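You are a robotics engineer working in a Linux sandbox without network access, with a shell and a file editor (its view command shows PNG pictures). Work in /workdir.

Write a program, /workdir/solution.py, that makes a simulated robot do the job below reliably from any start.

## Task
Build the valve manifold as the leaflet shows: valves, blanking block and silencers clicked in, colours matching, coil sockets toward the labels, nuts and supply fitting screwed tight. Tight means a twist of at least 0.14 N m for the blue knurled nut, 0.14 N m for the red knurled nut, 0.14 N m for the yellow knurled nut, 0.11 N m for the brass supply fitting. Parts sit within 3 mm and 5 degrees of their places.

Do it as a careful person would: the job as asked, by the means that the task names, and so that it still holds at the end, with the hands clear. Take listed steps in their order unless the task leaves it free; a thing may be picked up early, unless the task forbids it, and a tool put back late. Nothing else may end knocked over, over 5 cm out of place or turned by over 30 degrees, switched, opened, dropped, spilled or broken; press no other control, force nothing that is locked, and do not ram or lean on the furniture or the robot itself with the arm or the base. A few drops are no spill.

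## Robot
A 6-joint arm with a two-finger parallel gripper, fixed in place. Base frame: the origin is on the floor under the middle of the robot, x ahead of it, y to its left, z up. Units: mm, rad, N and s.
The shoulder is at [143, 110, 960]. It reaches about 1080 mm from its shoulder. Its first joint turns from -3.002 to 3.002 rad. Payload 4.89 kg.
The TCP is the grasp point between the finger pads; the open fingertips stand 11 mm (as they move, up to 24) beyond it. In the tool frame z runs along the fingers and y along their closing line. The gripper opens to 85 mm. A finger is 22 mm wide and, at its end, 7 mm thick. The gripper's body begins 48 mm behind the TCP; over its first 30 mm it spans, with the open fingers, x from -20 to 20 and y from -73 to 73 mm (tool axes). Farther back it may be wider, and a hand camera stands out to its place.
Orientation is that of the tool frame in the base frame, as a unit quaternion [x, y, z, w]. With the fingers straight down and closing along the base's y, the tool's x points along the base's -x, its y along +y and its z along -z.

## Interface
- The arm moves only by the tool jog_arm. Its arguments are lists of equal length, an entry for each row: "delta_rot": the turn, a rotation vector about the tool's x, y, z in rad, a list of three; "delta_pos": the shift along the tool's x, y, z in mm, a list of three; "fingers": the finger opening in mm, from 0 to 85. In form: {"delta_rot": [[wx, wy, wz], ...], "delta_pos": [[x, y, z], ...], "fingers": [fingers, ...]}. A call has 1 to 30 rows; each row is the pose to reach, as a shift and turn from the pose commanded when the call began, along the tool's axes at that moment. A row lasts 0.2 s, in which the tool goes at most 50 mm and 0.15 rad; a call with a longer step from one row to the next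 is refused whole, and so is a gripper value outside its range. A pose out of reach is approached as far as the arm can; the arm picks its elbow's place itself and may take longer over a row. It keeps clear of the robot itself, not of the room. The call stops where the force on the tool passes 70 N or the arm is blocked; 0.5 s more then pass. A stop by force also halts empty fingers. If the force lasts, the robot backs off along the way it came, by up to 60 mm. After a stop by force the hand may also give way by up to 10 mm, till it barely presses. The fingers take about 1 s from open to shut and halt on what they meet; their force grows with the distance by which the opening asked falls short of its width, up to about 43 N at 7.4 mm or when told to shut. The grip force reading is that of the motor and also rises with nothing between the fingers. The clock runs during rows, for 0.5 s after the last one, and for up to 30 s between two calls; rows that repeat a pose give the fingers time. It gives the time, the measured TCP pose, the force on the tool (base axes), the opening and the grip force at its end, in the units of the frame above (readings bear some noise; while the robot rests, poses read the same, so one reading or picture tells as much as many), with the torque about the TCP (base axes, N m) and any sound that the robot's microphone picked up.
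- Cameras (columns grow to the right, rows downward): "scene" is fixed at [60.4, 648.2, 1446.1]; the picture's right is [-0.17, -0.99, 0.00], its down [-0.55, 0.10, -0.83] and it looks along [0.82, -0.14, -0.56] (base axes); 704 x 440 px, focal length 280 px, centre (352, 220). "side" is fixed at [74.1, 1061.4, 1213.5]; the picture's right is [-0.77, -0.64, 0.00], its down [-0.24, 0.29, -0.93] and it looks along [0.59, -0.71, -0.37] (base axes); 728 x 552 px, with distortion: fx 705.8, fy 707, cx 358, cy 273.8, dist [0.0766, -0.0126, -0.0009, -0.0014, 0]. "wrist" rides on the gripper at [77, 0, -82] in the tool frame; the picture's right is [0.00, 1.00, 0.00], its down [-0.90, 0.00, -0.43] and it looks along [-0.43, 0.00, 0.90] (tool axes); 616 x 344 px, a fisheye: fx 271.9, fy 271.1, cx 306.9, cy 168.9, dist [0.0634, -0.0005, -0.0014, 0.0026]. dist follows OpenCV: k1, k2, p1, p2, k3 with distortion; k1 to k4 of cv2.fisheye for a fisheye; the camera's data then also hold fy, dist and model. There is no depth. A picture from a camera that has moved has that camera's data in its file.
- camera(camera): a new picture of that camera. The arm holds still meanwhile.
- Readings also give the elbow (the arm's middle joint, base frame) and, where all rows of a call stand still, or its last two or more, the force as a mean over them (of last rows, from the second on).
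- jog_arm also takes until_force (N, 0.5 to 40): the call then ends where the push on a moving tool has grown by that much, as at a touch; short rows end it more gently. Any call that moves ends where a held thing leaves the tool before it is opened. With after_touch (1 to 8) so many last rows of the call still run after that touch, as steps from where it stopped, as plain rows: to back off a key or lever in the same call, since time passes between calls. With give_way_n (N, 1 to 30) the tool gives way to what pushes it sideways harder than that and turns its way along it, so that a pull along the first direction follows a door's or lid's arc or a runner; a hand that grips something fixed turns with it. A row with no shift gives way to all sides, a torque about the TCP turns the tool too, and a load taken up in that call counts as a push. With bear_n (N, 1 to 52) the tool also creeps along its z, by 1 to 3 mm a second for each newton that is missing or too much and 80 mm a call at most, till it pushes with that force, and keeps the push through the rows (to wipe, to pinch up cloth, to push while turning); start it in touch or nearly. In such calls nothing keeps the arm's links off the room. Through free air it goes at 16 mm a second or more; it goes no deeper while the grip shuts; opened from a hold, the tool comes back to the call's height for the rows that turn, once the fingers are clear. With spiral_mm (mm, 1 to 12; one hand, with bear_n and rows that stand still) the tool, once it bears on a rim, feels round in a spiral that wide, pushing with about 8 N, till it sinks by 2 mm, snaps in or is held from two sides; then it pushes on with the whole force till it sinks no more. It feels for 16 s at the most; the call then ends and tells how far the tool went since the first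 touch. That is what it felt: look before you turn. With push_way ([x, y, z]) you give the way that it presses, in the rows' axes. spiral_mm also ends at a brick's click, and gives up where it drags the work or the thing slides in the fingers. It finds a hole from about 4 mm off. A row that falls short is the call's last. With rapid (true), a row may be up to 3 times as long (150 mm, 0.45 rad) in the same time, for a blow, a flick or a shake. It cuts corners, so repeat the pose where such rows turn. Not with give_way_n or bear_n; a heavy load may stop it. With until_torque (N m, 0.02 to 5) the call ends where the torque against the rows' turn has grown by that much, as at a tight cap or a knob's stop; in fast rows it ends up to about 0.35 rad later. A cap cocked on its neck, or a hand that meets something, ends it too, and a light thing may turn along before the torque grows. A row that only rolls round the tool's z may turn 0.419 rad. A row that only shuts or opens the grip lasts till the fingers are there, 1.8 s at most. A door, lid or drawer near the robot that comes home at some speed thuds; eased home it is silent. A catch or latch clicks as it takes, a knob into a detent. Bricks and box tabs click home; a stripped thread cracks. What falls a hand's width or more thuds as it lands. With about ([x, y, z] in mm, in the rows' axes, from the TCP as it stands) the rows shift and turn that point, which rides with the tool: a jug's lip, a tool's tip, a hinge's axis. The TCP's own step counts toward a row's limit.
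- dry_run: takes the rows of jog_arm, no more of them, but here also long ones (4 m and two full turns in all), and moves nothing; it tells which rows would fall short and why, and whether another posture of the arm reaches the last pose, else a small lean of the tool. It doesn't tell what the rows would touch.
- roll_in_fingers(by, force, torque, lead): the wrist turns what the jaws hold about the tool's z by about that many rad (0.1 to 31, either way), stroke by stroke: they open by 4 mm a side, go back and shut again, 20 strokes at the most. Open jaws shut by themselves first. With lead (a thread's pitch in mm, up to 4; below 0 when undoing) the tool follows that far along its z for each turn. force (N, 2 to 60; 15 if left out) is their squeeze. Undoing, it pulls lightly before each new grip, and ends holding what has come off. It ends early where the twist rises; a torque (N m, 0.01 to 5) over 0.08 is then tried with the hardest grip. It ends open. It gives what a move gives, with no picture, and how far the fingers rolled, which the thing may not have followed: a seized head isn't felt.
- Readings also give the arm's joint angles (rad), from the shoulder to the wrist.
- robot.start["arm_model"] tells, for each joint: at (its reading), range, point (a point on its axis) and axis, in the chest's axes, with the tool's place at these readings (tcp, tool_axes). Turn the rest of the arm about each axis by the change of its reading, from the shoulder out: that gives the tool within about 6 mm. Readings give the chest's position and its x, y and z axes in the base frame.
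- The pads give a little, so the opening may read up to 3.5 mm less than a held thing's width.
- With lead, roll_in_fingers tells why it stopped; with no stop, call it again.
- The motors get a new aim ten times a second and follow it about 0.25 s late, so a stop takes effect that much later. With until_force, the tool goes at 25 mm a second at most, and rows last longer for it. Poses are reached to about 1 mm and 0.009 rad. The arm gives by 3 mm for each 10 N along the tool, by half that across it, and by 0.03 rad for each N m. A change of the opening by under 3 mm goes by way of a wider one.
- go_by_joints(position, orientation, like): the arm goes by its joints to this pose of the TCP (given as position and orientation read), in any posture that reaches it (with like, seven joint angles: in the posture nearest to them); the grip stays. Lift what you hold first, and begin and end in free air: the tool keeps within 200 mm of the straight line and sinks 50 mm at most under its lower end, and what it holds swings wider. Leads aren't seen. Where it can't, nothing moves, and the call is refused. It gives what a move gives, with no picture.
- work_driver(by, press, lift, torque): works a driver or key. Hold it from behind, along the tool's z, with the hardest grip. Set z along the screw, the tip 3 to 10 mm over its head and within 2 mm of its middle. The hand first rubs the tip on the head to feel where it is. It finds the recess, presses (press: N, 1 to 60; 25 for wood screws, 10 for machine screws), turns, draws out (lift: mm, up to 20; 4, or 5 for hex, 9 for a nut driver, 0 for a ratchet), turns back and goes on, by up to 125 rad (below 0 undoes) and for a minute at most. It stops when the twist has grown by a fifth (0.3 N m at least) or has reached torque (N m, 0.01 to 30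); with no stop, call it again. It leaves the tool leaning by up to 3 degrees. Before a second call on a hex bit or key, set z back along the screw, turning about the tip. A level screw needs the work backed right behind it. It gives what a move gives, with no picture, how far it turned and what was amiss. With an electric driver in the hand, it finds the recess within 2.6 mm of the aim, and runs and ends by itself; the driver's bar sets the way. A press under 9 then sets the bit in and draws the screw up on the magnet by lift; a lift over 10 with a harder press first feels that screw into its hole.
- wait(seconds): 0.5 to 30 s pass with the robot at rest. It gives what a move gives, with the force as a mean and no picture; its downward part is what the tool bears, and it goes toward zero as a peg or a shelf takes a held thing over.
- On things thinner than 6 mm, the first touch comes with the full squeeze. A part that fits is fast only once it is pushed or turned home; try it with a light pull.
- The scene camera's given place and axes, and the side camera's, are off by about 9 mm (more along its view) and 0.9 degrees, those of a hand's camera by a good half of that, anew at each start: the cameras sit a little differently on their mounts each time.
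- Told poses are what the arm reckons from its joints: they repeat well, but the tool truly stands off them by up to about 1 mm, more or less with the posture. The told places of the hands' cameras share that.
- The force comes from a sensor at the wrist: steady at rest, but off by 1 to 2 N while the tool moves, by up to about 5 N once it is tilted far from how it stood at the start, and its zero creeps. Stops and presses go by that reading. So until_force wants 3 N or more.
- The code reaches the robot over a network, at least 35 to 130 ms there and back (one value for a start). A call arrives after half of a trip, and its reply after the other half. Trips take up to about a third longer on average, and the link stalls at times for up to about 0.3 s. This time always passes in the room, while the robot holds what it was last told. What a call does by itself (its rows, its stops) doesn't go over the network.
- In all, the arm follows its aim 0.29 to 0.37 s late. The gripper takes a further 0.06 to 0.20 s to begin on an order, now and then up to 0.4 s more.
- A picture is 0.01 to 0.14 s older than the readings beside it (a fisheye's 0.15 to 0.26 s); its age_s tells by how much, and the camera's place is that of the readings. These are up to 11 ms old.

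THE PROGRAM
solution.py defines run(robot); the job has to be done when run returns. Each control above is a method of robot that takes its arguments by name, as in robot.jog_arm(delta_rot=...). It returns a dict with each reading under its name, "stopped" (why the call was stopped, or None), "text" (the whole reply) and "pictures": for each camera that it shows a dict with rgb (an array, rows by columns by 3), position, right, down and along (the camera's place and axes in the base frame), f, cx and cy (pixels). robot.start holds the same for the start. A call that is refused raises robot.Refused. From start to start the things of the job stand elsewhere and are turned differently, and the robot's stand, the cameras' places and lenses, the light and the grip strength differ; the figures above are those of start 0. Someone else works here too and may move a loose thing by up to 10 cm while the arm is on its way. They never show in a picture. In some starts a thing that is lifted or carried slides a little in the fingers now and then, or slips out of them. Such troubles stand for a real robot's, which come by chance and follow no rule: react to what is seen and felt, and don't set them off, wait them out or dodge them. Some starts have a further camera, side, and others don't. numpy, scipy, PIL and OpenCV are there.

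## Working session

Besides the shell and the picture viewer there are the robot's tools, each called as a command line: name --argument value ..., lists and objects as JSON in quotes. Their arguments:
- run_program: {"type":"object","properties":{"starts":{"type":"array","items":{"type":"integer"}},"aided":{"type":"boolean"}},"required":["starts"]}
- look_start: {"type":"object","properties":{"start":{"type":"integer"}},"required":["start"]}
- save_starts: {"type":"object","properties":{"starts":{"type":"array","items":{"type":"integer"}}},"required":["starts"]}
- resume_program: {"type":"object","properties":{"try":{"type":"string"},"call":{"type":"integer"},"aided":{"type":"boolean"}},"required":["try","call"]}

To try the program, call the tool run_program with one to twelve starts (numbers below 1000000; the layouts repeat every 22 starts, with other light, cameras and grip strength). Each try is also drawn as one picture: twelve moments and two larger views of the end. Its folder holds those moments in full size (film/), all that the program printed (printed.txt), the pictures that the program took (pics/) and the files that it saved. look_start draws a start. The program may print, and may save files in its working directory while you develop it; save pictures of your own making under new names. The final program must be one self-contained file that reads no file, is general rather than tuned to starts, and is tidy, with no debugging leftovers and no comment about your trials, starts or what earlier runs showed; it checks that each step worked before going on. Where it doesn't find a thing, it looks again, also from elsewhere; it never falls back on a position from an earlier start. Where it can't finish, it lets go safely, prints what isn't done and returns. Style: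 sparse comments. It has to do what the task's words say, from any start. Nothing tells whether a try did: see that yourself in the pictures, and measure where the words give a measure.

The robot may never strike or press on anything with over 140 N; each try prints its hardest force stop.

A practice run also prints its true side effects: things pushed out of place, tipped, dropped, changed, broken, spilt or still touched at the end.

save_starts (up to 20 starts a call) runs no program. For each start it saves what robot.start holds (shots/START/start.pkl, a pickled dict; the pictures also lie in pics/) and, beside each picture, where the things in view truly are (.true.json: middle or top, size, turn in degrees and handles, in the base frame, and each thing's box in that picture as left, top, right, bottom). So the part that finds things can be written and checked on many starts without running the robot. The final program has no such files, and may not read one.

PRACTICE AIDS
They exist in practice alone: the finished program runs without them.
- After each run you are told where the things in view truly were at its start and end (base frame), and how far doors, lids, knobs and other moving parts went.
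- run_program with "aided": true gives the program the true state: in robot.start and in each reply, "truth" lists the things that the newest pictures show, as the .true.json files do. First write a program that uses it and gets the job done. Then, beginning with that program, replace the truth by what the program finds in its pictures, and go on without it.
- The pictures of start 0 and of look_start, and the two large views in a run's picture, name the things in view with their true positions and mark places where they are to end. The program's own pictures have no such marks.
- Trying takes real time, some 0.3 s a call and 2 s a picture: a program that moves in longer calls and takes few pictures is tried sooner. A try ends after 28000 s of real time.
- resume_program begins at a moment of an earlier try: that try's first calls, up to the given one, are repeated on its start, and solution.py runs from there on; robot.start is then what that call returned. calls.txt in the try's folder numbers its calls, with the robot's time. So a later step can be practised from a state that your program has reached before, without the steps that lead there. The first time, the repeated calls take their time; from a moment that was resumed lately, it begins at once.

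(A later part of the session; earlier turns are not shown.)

run_program --starts '[224,225,226,227,228,229,230,231,232,233,234,235]'

```text
start 224: the program ran to its end; ended at 1695 s after 463 calls; force stops 0; side effects: none; picture: runs/050_start224/film.png
truly, at the start (base frame, mm): black solenoid coil middle [963.0, 244.0, 754.0], turned -20.0 degrees; black solenoid coil middle [722.0, 144.0, 754.0], turned -143.0 degrees; black solenoid coil middle [781.0, -67.0, 758.0], turned -37.0 degrees; blue air valve middle [651.0, 250.0, 772.0], turned -41.0 degrees; blue knurled nut middle [652.0, 112.0, 746.0], turned -160.0 degrees; red air valve middle [743.0, 360.0, 772.0], turned 21.0 degrees; red knurled nut middle [613.0, -48.0, 746.0], turned 113.0 degrees; yellow air valve middle [648.0, 478.0, 772.0], turned -98.0 degrees; yellow knurled nut middle [750.0, 268.0, 746.0], turned 89.0 degrees; grey blanking block middle [673.0, 374.0, 749.0], turned -142.0 degrees; bronze silencer middle [1003.0, -65.0, 761.0], turned 62.0 degrees; bronze silencer middle [958.0, -85.0, 761.0], turned 128.0 degrees; brass supply fitting middle [636.0, 58.0, 754.0], turned 3.0 degrees; white weighing cup middle [360.0, 810.0, 930.0], turned 0.0 degrees; yellow screw cup middle [240.0, 810.0, 930.0], turned 0.0 degrees; lab beaker middle [120.0, 810.0, 947.0], turned 0.0 degrees
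truly, at the end (base frame, mm): black solenoid coil middle [852.0, 307.0, 816.0], turned -91.0 degrees; black solenoid coil middle [852.0, 259.0, 816.0], turned -90.0 degrees; black solenoid coil middle [852.0, 211.0, 816.0], turned -91.0 degrees; blue air valve middle [845.0, 307.0, 808.0], turned -91.0 degrees; blue knurled nut middle [857.0, 307.0, 836.0], turned -173.0 degrees; red air valve middle [845.0, 259.0, 808.0], turned -90.0 degrees; red knurled nut middle [857.0, 259.0, 836.0], turned 107.0 degrees; yellow air valve middle [845.0, 211.0, 808.0], turned -90.0 degrees; yellow knurled nut middle [857.0, 211.0, 836.0], turned 57.0 degrees; grey blanking block middle [845.0, 163.0, 785.0], turned -90.0 degrees; bronze silencer middle [865.0, 113.0, 785.0], turned 67.0 degrees; bronze silencer middle [825.0, 113.0, 785.0], turned 135.0 degrees; brass supply fitting middle [845.0, 359.0, 783.0], turned 25.0 degrees; leaflet middle [1098.0, 225.0, 873.0], turned -89.0 degrees; white fitting block middle [705.0, -5.0, 749.0], turned -90.0 degrees; cream coil tray middle [827.0, -80.0, 745.0], turned -95.0 degrees
Trying again: the part slipped out of the fingers.
Trying again: the coil for the blue valve is not where it was.
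The manifold is built.

start 225: the program ran to its end; ended at 1762 s after 466 calls; force stops 0; side effects: none; picture: runs/050_start225/film.png
truly, at the start (base frame, mm): black solenoid coil middle [483.0, 12.0, 754.0], turned -153.0 degrees; black solenoid coil middle [660.0, 89.0, 758.0], turned -99.0 degrees; black solenoid coil middle [659.0, -84.0, 754.0], turned 4.0 degrees; blue air valve middle [511.0, 445.0, 772.0], turned 147.0 degrees; blue knurled nut middle [508.0, 286.0, 746.0], turned 68.0 degrees; red air valve middle [592.0, 663.0, 772.0], turned 12.0 degrees; red knurled nut middle [682.0, -7.0, 750.0], turned -105.0 degrees; yellow air valve middle [607.0, 318.0, 772.0], turned -29.0 degrees; yellow knurled nut middle [779.0, 75.0, 746.0], turned -138.0 degrees; grey blanking block middle [545.0, 352.0, 749.0], turned 178.0 degrees; bronze silencer middle [784.0, 212.0, 761.0], turned -86.0 degrees; bronze silencer middle [738.0, -37.0, 765.0], turned -70.0 degrees; brass supply fitting middle [487.0, 215.0, 754.0], turned 103.0 degrees; white weighing cup middle [210.0, 910.0, 930.0], turned 0.0 degrees; yellow screw cup middle [90.0, 910.0, 930.0], turned 0.0 degrees
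truly, at the end (base frame, mm): black solenoid coil middle [702.0, 311.0, 816.0], turned -91.0 degrees; black solenoid coil middle [702.0, 407.0, 816.0], turned -91.0 degrees; black solenoid coil middle [702.0, 359.0, 816.0], turned -90.0 degrees; blue air valve middle [695.0, 407.0, 808.0], turned -91.0 degrees; blue knurled nut middle [707.0, 407.0, 836.0], turned 52.0 degrees; red air valve middle [695.0, 359.0, 808.0], turned -90.0 degrees; red knurled nut middle [707.0, 359.0, 836.0], turned -79.0 degrees; yellow air valve middle [695.0, 311.0, 808.0], turned -91.0 degrees; yellow knurled nut middle [707.0, 311.0, 836.0], turned -132.0 degrees; grey blanking block middle [695.0, 263.0, 785.0], turned -90.0 degrees; bronze silencer middle [715.0, 213.0, 785.0], turned -97.0 degrees; bronze silencer middle [675.0, 213.0, 785.0], turned -56.0 degrees; brass supply fitting middle [695.0, 459.0, 783.0], turned 119.0 degrees; cream coil tray middle [690.0, 45.0, 745.0], turned -90.0 degrees; leaflet middle [946.0, 435.0, 873.0], turned -91.0 degrees; white fitting block middle [555.0, 95.0, 749.0], turned -90.0 degrees
Trying again: the part slipped out of the fingers.
The manifold is built.

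start 226: the program ran to its end; ended at 2161 s after 643 calls; force stops 0; side effects: none; picture: runs/050_start226/film.png
truly, at the start (base frame, mm): black solenoid coil middle [592.0, 3.0, 754.0], turned -37.0 degrees; black solenoid coil middle [733.0, 144.0, 758.0], turned 99.0 degrees; black solenoid coil middle [804.0, 113.0, 757.0], turned -3.0 degrees; blue air valve middle [876.0, 547.0, 772.0], turned -166.0 degrees; blue knurled nut middle [623.0, -70.0, 746.0], turned -162.0 degrees; red air valve middle [811.0, 727.0, 772.0], turned -90.0 degrees; red knurled nut middle [880.0, 254.0, 746.0], turned 1.0 degrees; yellow air valve middle [878.0, 463.0, 772.0], turned 151.0 degrees; yellow knurled nut middle [690.0, 193.0, 746.0], turned 158.0 degrees; grey blanking block middle [658.0, 420.0, 749.0], turned 68.0 degrees; bronze silencer middle [723.0, 7.0, 765.0], turned -12.0 degrees; bronze silencer middle [814.0, -83.0, 765.0], turned 147.0 degrees; brass supply fitting middle [675.0, 363.0, 754.0], turned -163.0 degrees; white weighing cup middle [310.0, 860.0, 930.0], turned 0.0 degrees; yellow screw cup middle [190.0, 860.0, 930.0], turned 0.0 degrees; lab beaker middle [70.0, 860.0, 947.0], turned 0.0 degrees
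truly, at the end (base frame, mm): black solenoid coil middle [802.0, 309.0, 816.0], turned -91.0 degrees; black solenoid coil middle [802.0, 357.0, 816.0], turned -91.0 degrees; black solenoid coil middle [802.0, 261.0, 816.0], turned -89.0 degrees; blue air valve middle [795.0, 357.0, 808.0], turned -91.0 degrees; blue knurled nut middle [807.0, 357.0, 836.0], turned -180.0 degrees; red air valve middle [795.0, 309.0, 808.0], turned -91.0 degrees; red knurled nut middle [807.0, 309.0, 836.0], turned -9.0 degrees; yellow air valve middle [795.0, 261.0, 808.0], turned -89.0 degrees; yellow knurled nut middle [807.0, 261.0, 836.0], turned 136.0 degrees; grey blanking block middle [795.0, 213.0, 785.0], turned -90.0 degrees; bronze silencer middle [815.0, 163.0, 785.0], turned 3.0 degrees; bronze silencer middle [775.0, 163.0, 785.0], turned 170.0 degrees; brass supply fitting middle [795.0, 409.0, 783.0], turned -175.0 degrees; leaflet middle [1073.0, 268.0, 873.0], turned -100.0 degrees; cream coil tray middle [785.0, -7.0, 745.0], turned -89.0 degrees; white fitting block middle [655.0, 45.0, 749.0], turned -90.0 degrees
Trying again: the part slipped out of the fingers.
Trying again: the part slipped out of the fingers.
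Trying again: the part slipped out of the fingers.
Trying again: the part slipped out of the fingers.
Trying again: the part slipped out of the fingers.
The manifold is built.

start 227: the program ran to its end; ended at 1558 s after 423 calls; force stops 0; side effects: none; picture: runs/050_start227/film.png
truly, at the start (base frame, mm): black solenoid coil middle [567.0, 257.0, 754.0], turned -117.0 degrees; black solenoid coil middle [549.0, -23.0, 754.0], turned 60.0 degrees; black solenoid coil middle [698.0, 75.0, 758.0], turned 28.0 degrees; blue air valve middle [510.0, 751.0, 772.0], turned 3.0 degrees; blue knurled nut middle [539.0, 327.0, 746.0], turned -112.0 degrees; red air valve middle [714.0, 792.0, 772.0], turned -25.0 degrees; red knurled nut middle [826.0, -31.0, 746.0], turned 63.0 degrees; yellow air valve middle [554.0, 479.0, 772.0], turned 114.0 degrees; yellow knurled nut middle [802.0, 167.0, 746.0], turned -152.0 degrees; grey blanking block middle [777.0, 474.0, 749.0], turned -34.0 degrees; bronze silencer middle [536.0, 389.0, 761.0], turned 143.0 degrees; bronze silencer middle [843.0, -92.0, 761.0], turned 15.0 degrees; brass supply fitting middle [480.0, 170.0, 754.0], turned -131.0 degrees; white fitting block middle [555.0, 95.0, 749.0], turned -90.0 degrees
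truly, at the end (base frame, mm): black solenoid coil middle [702.0, 311.0, 816.0], turned -91.0 degrees; black solenoid coil middle [702.0, 407.0, 816.0], turned -91.0 degrees; black solenoid coil middle [702.0, 359.0, 816.0], turned -91.0 degrees; blue air valve middle [695.0, 407.0, 808.0], turned -91.0 degrees; blue knurled nut middle [707.0, 407.0, 836.0], turned -143.0 degrees; red air valve middle [695.0, 359.0, 808.0], turned -91.0 degrees; red knurled nut middle [707.0, 359.0, 836.0], turned 86.0 degrees; yellow air valve middle [695.0, 311.0, 808.0], turned -91.0 degrees; yellow knurled nut middle [707.0, 311.0, 836.0], turned -145.0 degrees; grey blanking block middle [695.0, 263.0, 785.0], turned -90.0 degrees; bronze silencer middle [715.0, 213.0, 785.0], turned 117.0 degrees; bronze silencer middle [675.0, 213.0, 785.0], turned 37.0 degrees; brass supply fitting middle [695.0, 459.0, 783.0], turned -102.0 degrees; leaflet middle [956.0, 414.0, 873.0], turned -88.0 degrees; cream coil tray middle [686.0, 39.0, 745.0], turned -89.0 degrees; white fitting block middle [555.0, 95.0, 749.0], turned -90.0 degrees
The manifold is built.

start 228: the program ran to its end; ended at 1561 s after 418 calls; force stops 0; side effects: none; picture: runs/050_start228/film.png
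truly, at the start (base frame, mm): black solenoid coil middle [701.0, -214.0, 754.0], turned -101.0 degrees; black solenoid coil middle [477.0, 129.0, 754.0], turned 129.0 degrees; black solenoid coil middle [804.0, 1.0, 754.0], turned -73.0 degrees; blue air valve middle [575.0, 633.0, 772.0], turned 73.0 degrees; blue knurled nut middle [797.0, -183.0, 746.0], turned -95.0 degrees; red air valve middle [568.0, 493.0, 776.0], turned 129.0 degrees; red knurled nut middle [545.0, 252.0, 746.0], turned -73.0 degrees; yellow air valve middle [741.0, 401.0, 772.0], turned 11.0 degrees; yellow knurled nut middle [483.0, 200.0, 746.0], turned 91.0 degrees; grey blanking block middle [486.0, 369.0, 749.0], turned -16.0 degrees; bronze silencer middle [540.0, 200.0, 761.0], turned 20.0 degrees; bronze silencer middle [720.0, 17.0, 761.0], turned -126.0 degrees; brass supply fitting middle [800.0, 57.0, 754.0], turned -28.0 degrees; white fitting block middle [505.0, -5.0, 749.0], turned -90.0 degrees; cream coil tray middle [640.0, -55.0, 745.0], turned -90.0 degrees
truly, at the end (base frame, mm): black solenoid coil middle [652.0, 259.0, 816.0], turned -91.0 degrees; black solenoid coil middle [652.0, 211.0, 816.0], turned -91.0 degrees; black solenoid coil middle [652.0, 306.0, 816.0], turned -91.0 degrees; blue air valve middle [645.0, 307.0, 808.0], turned -91.0 degrees; blue knurled nut middle [657.0, 307.0, 836.0], turned -71.0 degrees; red air valve middle [645.0, 259.0, 808.0], turned -91.0 degrees; red knurled nut middle [657.0, 259.0, 836.0], turned -112.0 degrees; yellow air valve middle [645.0, 211.0, 808.0], turned -91.0 degrees; yellow knurled nut middle [657.0, 211.0, 836.0], turned 65.0 degrees; grey blanking block middle [645.0, 163.0, 785.0], turned -90.0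 degrees; bronze silencer middle [625.0, 113.0, 785.0], turned 16.0 degrees; bronze silencer middle [665.0, 113.0, 785.0], turned -122.0 degrees; brass supply fitting middle [645.0, 359.0, 783.0], turned -18.0 degrees; leaflet middle [876.0, 329.0, 873.0], turned -91.0 degrees; cream coil tray middle [640.0, -55.0, 745.0], turned -90.0 degrees; white fitting block middle [505.0, -5.0, 749.0], turned -90.0 degrees
Trying again: the coil for the yellow valve is not where it was.
The manifold is built.

start 229: the program ran to its end; ended at 1630 s after 423 calls; force stops 0; side effects: none; picture: runs/050_start229/film.png
truly, at the start (base frame, mm): black solenoid coil middle [530.0, -114.0, 754.0], turned 74.0 degrees; black solenoid coil middle [867.0, -43.0, 754.0], turned 37.0 degrees; black solenoid coil middle [482.0, 45.0, 754.0], turned 59.0 degrees; blue air valve middle [567.0, 588.0, 776.0], turned 89.0 degrees; blue knurled nut middle [492.0, 116.0, 746.0], turned -6.0 degrees; red air valve middle [551.0, 700.0, 772.0], turned 126.0 degrees; red knurled nut middle [694.0, 33.0, 750.0], turned 169.0 degrees; yellow air valve middle [789.0, 351.0, 772.0], turned 172.0 degrees; yellow knurled nut middle [621.0, 123.0, 746.0], turned -91.0 degrees; grey blanking block middle [586.0, 418.0, 749.0], turned -65.0 degrees; bronze silencer middle [795.0, 105.0, 761.0], turned -174.0 degrees; bronze silencer middle [554.0, 165.0, 761.0], turned -119.0 degrees; brass supply fitting middle [557.0, 232.0, 754.0], turned -55.0 degrees; white fitting block middle [555.0, 45.0, 749.0], turned -90.0 degrees; cream coil tray middle [667.0, -33.0, 745.0], turned -91.0 degrees; black valve tray middle [630.0, 559.0, 745.0], turned -91.0 degrees
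truly, at the end (base frame, mm): black solenoid coil middle [702.0, 309.0, 816.0], turned -91.0 degrees; black solenoid coil middle [702.0, 357.0, 816.0], turned -91.0 degrees; black solenoid coil middle [702.0, 261.0, 816.0], turned -90.0 degrees; blue air valve middle [695.0, 357.0, 808.0], turned -91.0 degrees; blue knurled nut middle [707.0, 357.0, 836.0], turned -5.0 degrees; red air valve middle [695.0, 309.0, 808.0], turned -91.0 degrees; red knurled nut middle [707.0, 309.0, 836.0], turned -106.0 degrees; yellow air valve middle [695.0, 261.0, 808.0], turned -90.0 degrees; yellow knurled nut middle [707.0, 261.0, 836.0], turned -108.0 degrees; grey blanking block middle [695.0, 213.0, 785.0], turned -90.0 degrees; bronze silencer middle [715.0, 163.0, 785.0], turned -164.0 degrees; bronze silencer middle [675.0, 163.0, 785.0], turned -122.0 degrees; brass supply fitting middle [695.0, 409.0, 783.0], turned -54.0 degrees; leaflet middle [942.0, 229.0, 873.0], turned -95.0 degrees; white fitting block middle [555.0, 45.0, 749.0], turned -90.0 degrees; cream coil tray middle [667.0, -33.0, 745.0], turned -91.0 degrees
The manifold is built.

start 230: the program ran to its end; ended at 1825 s after 480 calls; force stops 0; side effects: none; picture: runs/050_start230/film.png
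truly, at the start (base frame, mm): black solenoid coil middle [561.0, 241.0, 754.0], turned 70.0 degrees; black solenoid coil middle [531.0, 161.0, 754.0], turned -77.0 degrees; black solenoid coil middle [955.0, -85.0, 754.0], turned -148.0 degrees; blue air valve middle [644.0, 434.0, 752.0], turned 157.0 degrees; blue knurled nut middle [541.0, 13.0, 746.0], turned -104.0 degrees; red air valve middle [576.0, 462.0, 772.0], turned -40.0 degrees; red knurled nut middle [703.0, 58.0, 750.0], turned -177.0 degrees; yellow air valve middle [668.0, 775.0, 772.0], turned -35.0 degrees; yellow knurled nut middle [609.0, 343.0, 746.0], turned -34.0 degrees; grey blanking block middle [566.0, 568.0, 749.0], turned 108.0 degrees; bronze silencer middle [657.0, 288.0, 761.0], turned 13.0 degrees; bronze silencer middle [740.0, 87.0, 765.0], turned -91.0 degrees; brass supply fitting middle [802.0, -74.0, 754.0], turned -66.0 degrees; white fitting block middle [605.0, 95.0, 749.0], turned -90.0 degrees
truly, at the end (base frame, mm): black solenoid coil middle [752.0, 407.0, 816.0], turned -91.0 degrees; black solenoid coil middle [752.0, 359.0, 816.0], turned -91.0 degrees; black solenoid coil middle [752.0, 311.0, 816.0], turned -90.0 degrees; blue air valve middle [745.0, 407.0, 808.0], turned -91.0 degrees; blue knurled nut middle [757.0, 407.0, 836.0], turned -98.0 degrees; red air valve middle [745.0, 359.0, 808.0], turned -91.0 degrees; red knurled nut middle [757.0, 359.0, 836.0], turned -152.0 degrees; yellow air valve middle [745.0, 311.0, 808.0], turned -90.0 degrees; yellow knurled nut middle [757.0, 311.0, 836.0], turned -34.0 degrees; grey blanking block middle [745.0, 263.0, 785.0], turned -90.0 degrees; bronze silencer middle [725.0, 213.0, 785.0], turned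 0.0 degrees; bronze silencer middle [765.0, 213.0, 785.0], turned -92.0 degrees; brass supply fitting middle [745.0, 459.0, 783.0], turned -27.0 degrees; leaflet middle [1003.0, 376.0, 873.0], turned -89.0 degrees; cream coil tray middle [750.0, 55.0, 745.0], turned -91.0 degrees; white fitting block middle [605.0, 95.0, 749.0], turned -90.0 degrees
Trying again: the part slipped out of the fingers.
The manifold is built.

start 231: the program ran to its end; ended at 1782 s after 521 calls; force stops 0; side effects: none; picture: runs/050_start231/film.png
truly, at the start (base frame, mm): black solenoid coil middle [363.0, -799.0, 758.0], turned 133.0 degrees; black solenoid coil middle [190.0, -981.0, 754.0], turned -76.0 degrees; black solenoid coil middle [152.0, -925.0, 754.0], turned -128.0 degrees; blue air valve middle [328.0, -561.0, 772.0], turned -44.0 degrees; blue knurled nut middle [292.0, -454.0, 746.0], turned 158.0 degrees; red air valve middle [599.0, -594.0, 752.0], turned -59.0 degrees; red knurled nut middle [318.0, -669.0, 752.0], turned -83.0 degrees; yellow air valve middle [441.0, -433.0, 772.0], turned -16.0 degrees; yellow knurled nut middle [370.0, -875.0, 746.0], turned 23.0 degrees; grey blanking block middle [741.0, -553.0, 749.0], turned 140.0 degrees; bronze silencer middle [364.0, -471.0, 761.0], turned 22.0 degrees; bronze silencer middle [48.0, -739.0, 761.0], turned 151.0 degrees; brass supply fitting middle [391.0, -394.0, 754.0], turned 56.0 degrees; white fitting block middle [177.0, -679.0, 749.0], turned -135.0 degrees; black valve tray middle [612.0, -378.0, 745.0], turned -135.0 degrees
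truly, at the end (base frame, mm): black solenoid coil middle [501.0, -562.0, 816.0], turned -136.0 degrees; black solenoid coil middle [467.0, -596.0, 816.0], turned -136.0 degrees; black solenoid coil middle [433.0, -630.0, 816.0], turned -136.0 degrees; blue air valve middle [496.0, -557.0, 808.0], turned -136.0 degrees; blue knurled nut middle [505.0, -566.0, 836.0], turned 152.0 degrees; red air valve middle [462.0, -591.0, 808.0], turned -136.0 degrees; red knurled nut middle [471.0, -600.0, 836.0], turned -141.0 degrees; yellow air valve middle [429.0, -625.0, 808.0], turned -136.0 degrees; yellow knurled nut middle [437.0, -634.0, 836.0], turned -9.0 degrees; grey blanking block middle [395.0, -659.0, 785.0], turned -135.0 degrees; bronze silencer middle [373.0, -709.0, 785.0], turned 20.0 degrees; bronze silencer middle [345.0, -680.0, 785.0], turned -179.0 degrees; brass supply fitting middle [533.0, -520.0, 783.0], turned 66.0 degrees; leaflet middle [564.0, -854.0, 873.0], turned -138.0 degrees; cream coil tray middle [270.0, -819.0, 745.0], turned -136.0 degrees; white fitting block middle [177.0, -679.0, 749.0], turned -135.0 degrees
The manifold is built.

start 232: the program ran to its end; ended at 1793 s after 499 calls; force stops 0; side effects: none; picture: runs/050_start232/film.png
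truly, at the start (base frame, mm): black solenoid coil middle [594.0, 174.0, 754.0], turned -138.0 degrees; black solenoid coil middle [712.0, -29.0, 758.0], turned 37.0 degrees; black solenoid coil middle [656.0, 162.0, 754.0], turned -124.0 degrees; blue air valve middle [606.0, 347.0, 772.0], turned 92.0 degrees; blue knurled nut middle [653.0, 242.0, 746.0], turned -27.0 degrees; red air valve middle [682.0, 706.0, 772.0], turned -115.0 degrees; red knurled nut middle [756.0, -131.0, 746.0], turned -14.0 degrees; yellow air valve middle [531.0, 564.0, 772.0], turned -147.0 degrees; yellow knurled nut middle [567.0, 270.0, 746.0], turned 178.0 degrees; grey blanking block middle [858.0, 511.0, 749.0], turned -162.0 degrees; bronze silencer middle [791.0, 40.0, 765.0], turned -137.0 degrees; bronze silencer middle [724.0, 70.0, 765.0], turned 94.0 degrees; brass supply fitting middle [641.0, 295.0, 754.0], turned 89.0 degrees; white fitting block middle [605.0, 45.0, 749.0], turned -90.0 degrees
truly, at the end (base frame, mm): black solenoid coil middle [752.0, 357.0, 816.0], turned -91.0 degrees; black solenoid coil middle [752.0, 309.0, 816.0], turned -91.0 degrees; black solenoid coil middle [752.0, 261.0, 816.0], turned -92.0 degrees; blue air valve middle [745.0, 357.0, 808.0], turned -91.0 degrees; blue knurled nut middle [757.0, 357.0, 836.0], turned -50.0 degrees; red air valve middle [745.0, 309.0, 808.0], turned -91.0 degrees; red knurled nut middle [757.0, 309.0, 836.0], turned 54.0 degrees; yellow air valve middle [745.0, 261.0, 808.0], turned -91.0 degrees; yellow knurled nut middle [757.0, 261.0, 836.0], turned 79.0 degrees; grey blanking block middle [745.0, 213.0, 785.0], turned -90.0 degrees; bronze silencer middle [725.0, 163.0, 785.0], turned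 -125.0 degrees; bronze silencer middle [765.0, 163.0, 785.0], turned 96.0 degrees; brass supply fitting middle [745.0, 409.0, 783.0], turned 95.0 degrees; leaflet middle [988.0, 234.0, 873.0], turned -87.0 degrees; cream coil tray middle [740.0, -5.0, 745.0], turned -90.0 degrees; white fitting block middle [605.0, 45.0, 749.0], turned -90.0 degrees
Trying again: the part slipped out of the fingers.
The manifold is built.

start 233: the program ran to its end; ended at 1714 s after 477 calls; force stops 0; side effects: none; picture: runs/050_start233/film.png
truly, at the start (base frame, mm): black solenoid coil middle [760.0, 218.0, 757.0], turned -118.0 degrees; black solenoid coil middle [882.0, -46.0, 754.0], turned -114.0 degrees; black solenoid coil middle [800.0, 33.0, 754.0], turned -170.0 degrees; blue air valve middle [525.0, 214.0, 772.0], turned -15.0 degrees; blue knurled nut middle [872.0, -197.0, 746.0], turned -90.0 degrees; red air valve middle [581.0, 394.0, 772.0], turned -86.0 degrees; red knurled nut middle [623.0, 73.0, 746.0], turned -141.0 degrees; yellow air valve middle [769.0, 139.0, 774.0], turned 168.0 degrees; yellow knurled nut middle [468.0, 110.0, 746.0], turned -170.0 degrees; grey blanking block middle [788.0, 322.0, 749.0], turned -23.0 degrees; bronze silencer middle [659.0, -211.0, 761.0], turned -171.0 degrees; bronze silencer middle [634.0, -64.0, 765.0], turned -165.0 degrees; brass supply fitting middle [594.0, 126.0, 754.0], turned -6.0 degrees; cream coil tray middle [690.0, -55.0, 745.0], turned -90.0 degrees; white fitting block middle [555.0, -5.0, 749.0], turned -90.0 degrees
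truly, at the end (base frame, mm): black solenoid coil middle [702.0, 307.0, 816.0], turned -92.0 degrees; black solenoid coil middle [702.0, 211.0, 816.0], turned -91.0 degrees; black solenoid coil middle [702.0, 259.0, 816.0], turned -91.0 degrees; blue air valve middle [695.0, 307.0, 808.0], turned -91.0 degrees; blue knurled nut middle [707.0, 307.0, 836.0], turned -79.0 degrees; red air valve middle [695.0, 259.0, 808.0], turned -91.0 degrees; red knurled nut middle [707.0, 259.0, 836.0], turned 147.0 degrees; yellow air valve middle [695.0, 211.0, 808.0], turned -91.0 degrees; yellow knurled nut middle [707.0, 211.0, 836.0], turned 169.0 degrees; grey blanking block middle [695.0, 163.0, 785.0], turned -90.0 degrees; bronze silencer middle [675.0, 113.0, 785.0], turned -136.0 degrees; bronze silencer middle [715.0, 113.0, 785.0], turned -146.0 degrees; brass supply fitting middle [695.0, 359.0, 783.0], turned 5.0 degrees; leaflet middle [949.0, 220.0, 873.0], turned -96.0 degrees; cream coil tray middle [690.0, -55.0, 745.0], turned -90.0 degrees; white fitting block middle [555.0, -5.0, 749.0], turned -90.0 degrees
The manifold is built.

start 234: the program ran to its end; ended at 1625 s after 438 calls; force stops 0; side effects: none; picture: runs/050_start234/film.png
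truly, at the start (base frame, mm): black solenoid coil middle [878.0, 232.0, 754.0], turned -148.0 degrees; black solenoid coil middle [822.0, -107.0, 758.0], turned 82.0 degrees; black solenoid coil middle [844.0, -226.0, 754.0], turned 75.0 degrees; blue air valve middle [647.0, 153.0, 772.0], turned 165.0 degrees; blue knurled nut middle [720.0, -210.0, 746.0], turned 66.0 degrees; red air valve middle [748.0, 657.0, 772.0], turned -7.0 degrees; red knurled nut middle [952.0, 52.0, 746.0], turned -106.0 degrees; yellow air valve middle [637.0, 259.0, 772.0], turned -162.0 degrees; yellow knurled nut middle [805.0, -42.0, 750.0], turned 51.0 degrees; grey blanking block middle [561.0, 267.0, 749.0], turned 4.0 degrees; bronze silencer middle [711.0, 177.0, 761.0], turned -48.0 degrees; bronze silencer middle [576.0, 98.0, 761.0], turned -26.0 degrees; brass supply fitting middle [790.0, -207.0, 754.0], turned 168.0 degrees; white fitting block middle [655.0, -5.0, 749.0], turned -90.0 degrees
truly, at the end (base frame, mm): black solenoid coil middle [802.0, 307.0, 816.0], turned -91.0 degrees; black solenoid coil middle [802.0, 259.0, 816.0], turned -92.0 degrees; black solenoid coil middle [802.0, 211.0, 816.0], turned -90.0 degrees; blue air valve middle [795.0, 307.0, 808.0], turned -91.0 degrees; blue knurled nut middle [807.0, 307.0, 836.0], turned 94.0 degrees; red air valve middle [795.0, 259.0, 808.0], turned -91.0 degrees; red knurled nut middle [807.0, 259.0, 836.0], turned -149.0 degrees; yellow air valve middle [795.0, 211.0, 808.0], turned -90.0 degrees; yellow knurled nut middle [807.0, 211.0, 836.0], turned 51.0 degrees; grey blanking block middle [795.0, 163.0, 785.0], turned -90.0 degrees; bronze silencer middle [815.0, 113.0, 785.0], turned -57.0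 degrees; bronze silencer middle [775.0, 113.0, 785.0], turned -24.0 degrees; brass supply fitting middle [795.0, 359.0, 783.0], turned -156.0 degrees; leaflet middle [1021.0, 319.0, 873.0], turned -90.0 degrees; cream coil tray middle [790.0, -55.0, 745.0], turned -90.0 degrees; white fitting block middle [655.0, -5.0, 749.0], turned -90.0 degrees
The manifold is built.

start 235: the program ran to its end; ended at 1611 s after 450 calls; force stops 0; side effects: none; picture: runs/050_start235/film.png
truly, at the start (base frame, mm): black solenoid coil middle [755.0, -80.0, 754.0], turned -136.0 degrees; black solenoid coil middle [468.0, 247.0, 754.0], turned 82.0 degrees; black solenoid coil middle [840.0, 151.0, 754.0], turned -88.0 degrees; blue air valve middle [515.0, 373.0, 772.0], turned 57.0 degrees; blue knurled nut middle [469.0, 26.0, 746.0], turned 6.0 degrees; red air valve middle [488.0, 645.0, 772.0], turned -42.0 degrees; red knurled nut middle [493.0, 113.0, 746.0], turned -138.0 degrees; yellow air valve middle [602.0, 399.0, 772.0], turned -37.0 degrees; yellow knurled nut middle [557.0, 531.0, 746.0], turned -135.0 degrees; grey blanking block middle [503.0, 554.0, 749.0], turned 166.0 degrees; bronze silencer middle [591.0, 339.0, 761.0], turned 124.0 degrees; bronze silencer middle [767.0, 317.0, 748.0], turned -105.0 degrees; brass supply fitting middle [539.0, 267.0, 754.0], turned 112.0 degrees; white fitting block middle [555.0, 145.0, 749.0], turned -90.0 degrees
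truly, at the end (base frame, mm): black solenoid coil middle [702.0, 409.0, 816.0], turned -89.0 degrees; black solenoid coil middle [702.0, 361.0, 816.0], turned -91.0 degrees; black solenoid coil middle [702.0, 457.0, 816.0], turned -91.0 degrees; blue air valve middle [695.0, 457.0, 808.0], turned -91.0 degrees; blue knurled nut middle [707.0, 457.0, 836.0], turned 19.0 degrees; red air valve middle [695.0, 409.0, 808.0], turned -89.0 degrees; red knurled nut middle [707.0, 409.0, 836.0], turned -124.0 degrees; yellow air valve middle [695.0, 361.0, 808.0], turned -91.0 degrees; yellow knurled nut middle [707.0, 361.0, 836.0], turned -161.0 degrees; grey blanking block middle [695.0, 313.0, 785.0], turned -90.0 degrees; bronze silencer middle [675.0, 263.0, 785.0], turned 120.0 degrees; bronze silencer middle [715.0, 263.0, 785.0], turned 5.0 degrees; brass supply fitting middle [695.0, 509.0, 783.0], turned 125.0 degrees; leaflet middle [919.0, 435.0, 873.0], turned -99.0 degrees; cream coil tray middle [690.0, 95.0, 745.0], turned -90.0 degrees; white fitting block middle [555.0, 145.0, 749.0], turned -90.0 degrees
The manifold is built.
```

```bash
cd /workdir && python - <<'E'
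import glob,cv2,numpy as np
ims=[]
for s in range(224,236):
    fs=sorted(glob.glob(f'runs/050_start{s}/pics/*wrist.png'),key=lambda f:int(f.split('/')[-1].split('_')[0]))
    im=cv2.imread(fs[-2])[20:260,108:508].copy(); cv2.putText(im,str(s),(5,20),0,0.7,(0,255,255),2); ims.append(im)
cv2.imwrite('/tmp/m.png',np.vstack([np.hstack(ims[i:i+3]) for i in range(0,12,3)]))
E
grep -n " wait" runs/050_start226/calls.txt | awk '{print $1,$2}' | tr '\n' ';'; echo; awk '{d=$2-p; p=$2; if ($4=="wait" && d>1.8) print "long wait", $0}' runs/050_start226/calls.txt; grep -n camera runs/050_start226/calls.txt | awk -F: '{print NR":"$1}' | tr '\n' ' '
```

```text
34:34 93.5;67:67 282.4;85:85 325.6;106:106 373.7;110:110 385.9;124:124 424.4;142:142 472.8;163:163 522.2;178:178 567.7;182:182 578.6;197:197 624.9;215:215 667.5;235:235 715.0;256:256 758.6;260:260 769.0;277:277 820.5;294:294 868.6;319:319 947.1;336:336 987.3;340:340 996.4;348:348 1022.0;365:365 1066.3;382:382 1107.6;403:403 1157.0;428:428 1236.5;443:443 1279.5;447:447 1288.6;458:458 1318.6;480:480 1373.6;526:526 1622.6;568:568 1862.3;
long wait 110 385.9 s wait
long wait 182 578.6 s wait
long wait 260 769.0 s wait
long wait 340 996.4 s wait
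long wait 447 1288.6 s wait
1:2 2:4 3:6 4:8 5:10 6:12 7:14 8:16 9:18 10:20 11:22 12:24 13:26 14:28 15:30 16:57 17:59 18:61 19:63 20:77 21:79 22:81 23:96 24:98 25:100 26:102 27:112 28:114 29:116 30:118 31:120 32:134 33:136 34:138 35:153 36:155 37:157 38:159 39:173 40:175 41:177 42:184 43:186 44:189 45:191 46:193 47:208 48:210 49:212 50:214 51:227 52:229 53:231 54:233 55:246 56:248 57:250 58:252 59:262 60:264 61:266 62:269 63:271 64:273 65:286 66:288 67:290 68:306 69:308 70:310 71:313 72:315 73:328 74:330 75:332 76:342 77:344 78:346 79:357 80:359 81:361 82:374 83:376 84:378 85:393 86:395 87:397 88:399 89:414 90:416 91:418 92:421 93:424 94:438 95:440 96:442 97:449 98:451 99:454 100:469 101:472 102:474 103:476 104:516 105:518 106:520 107:522 108:558 109:560 110:562 111:564 112:602 113:637 114:639 115:641 
```

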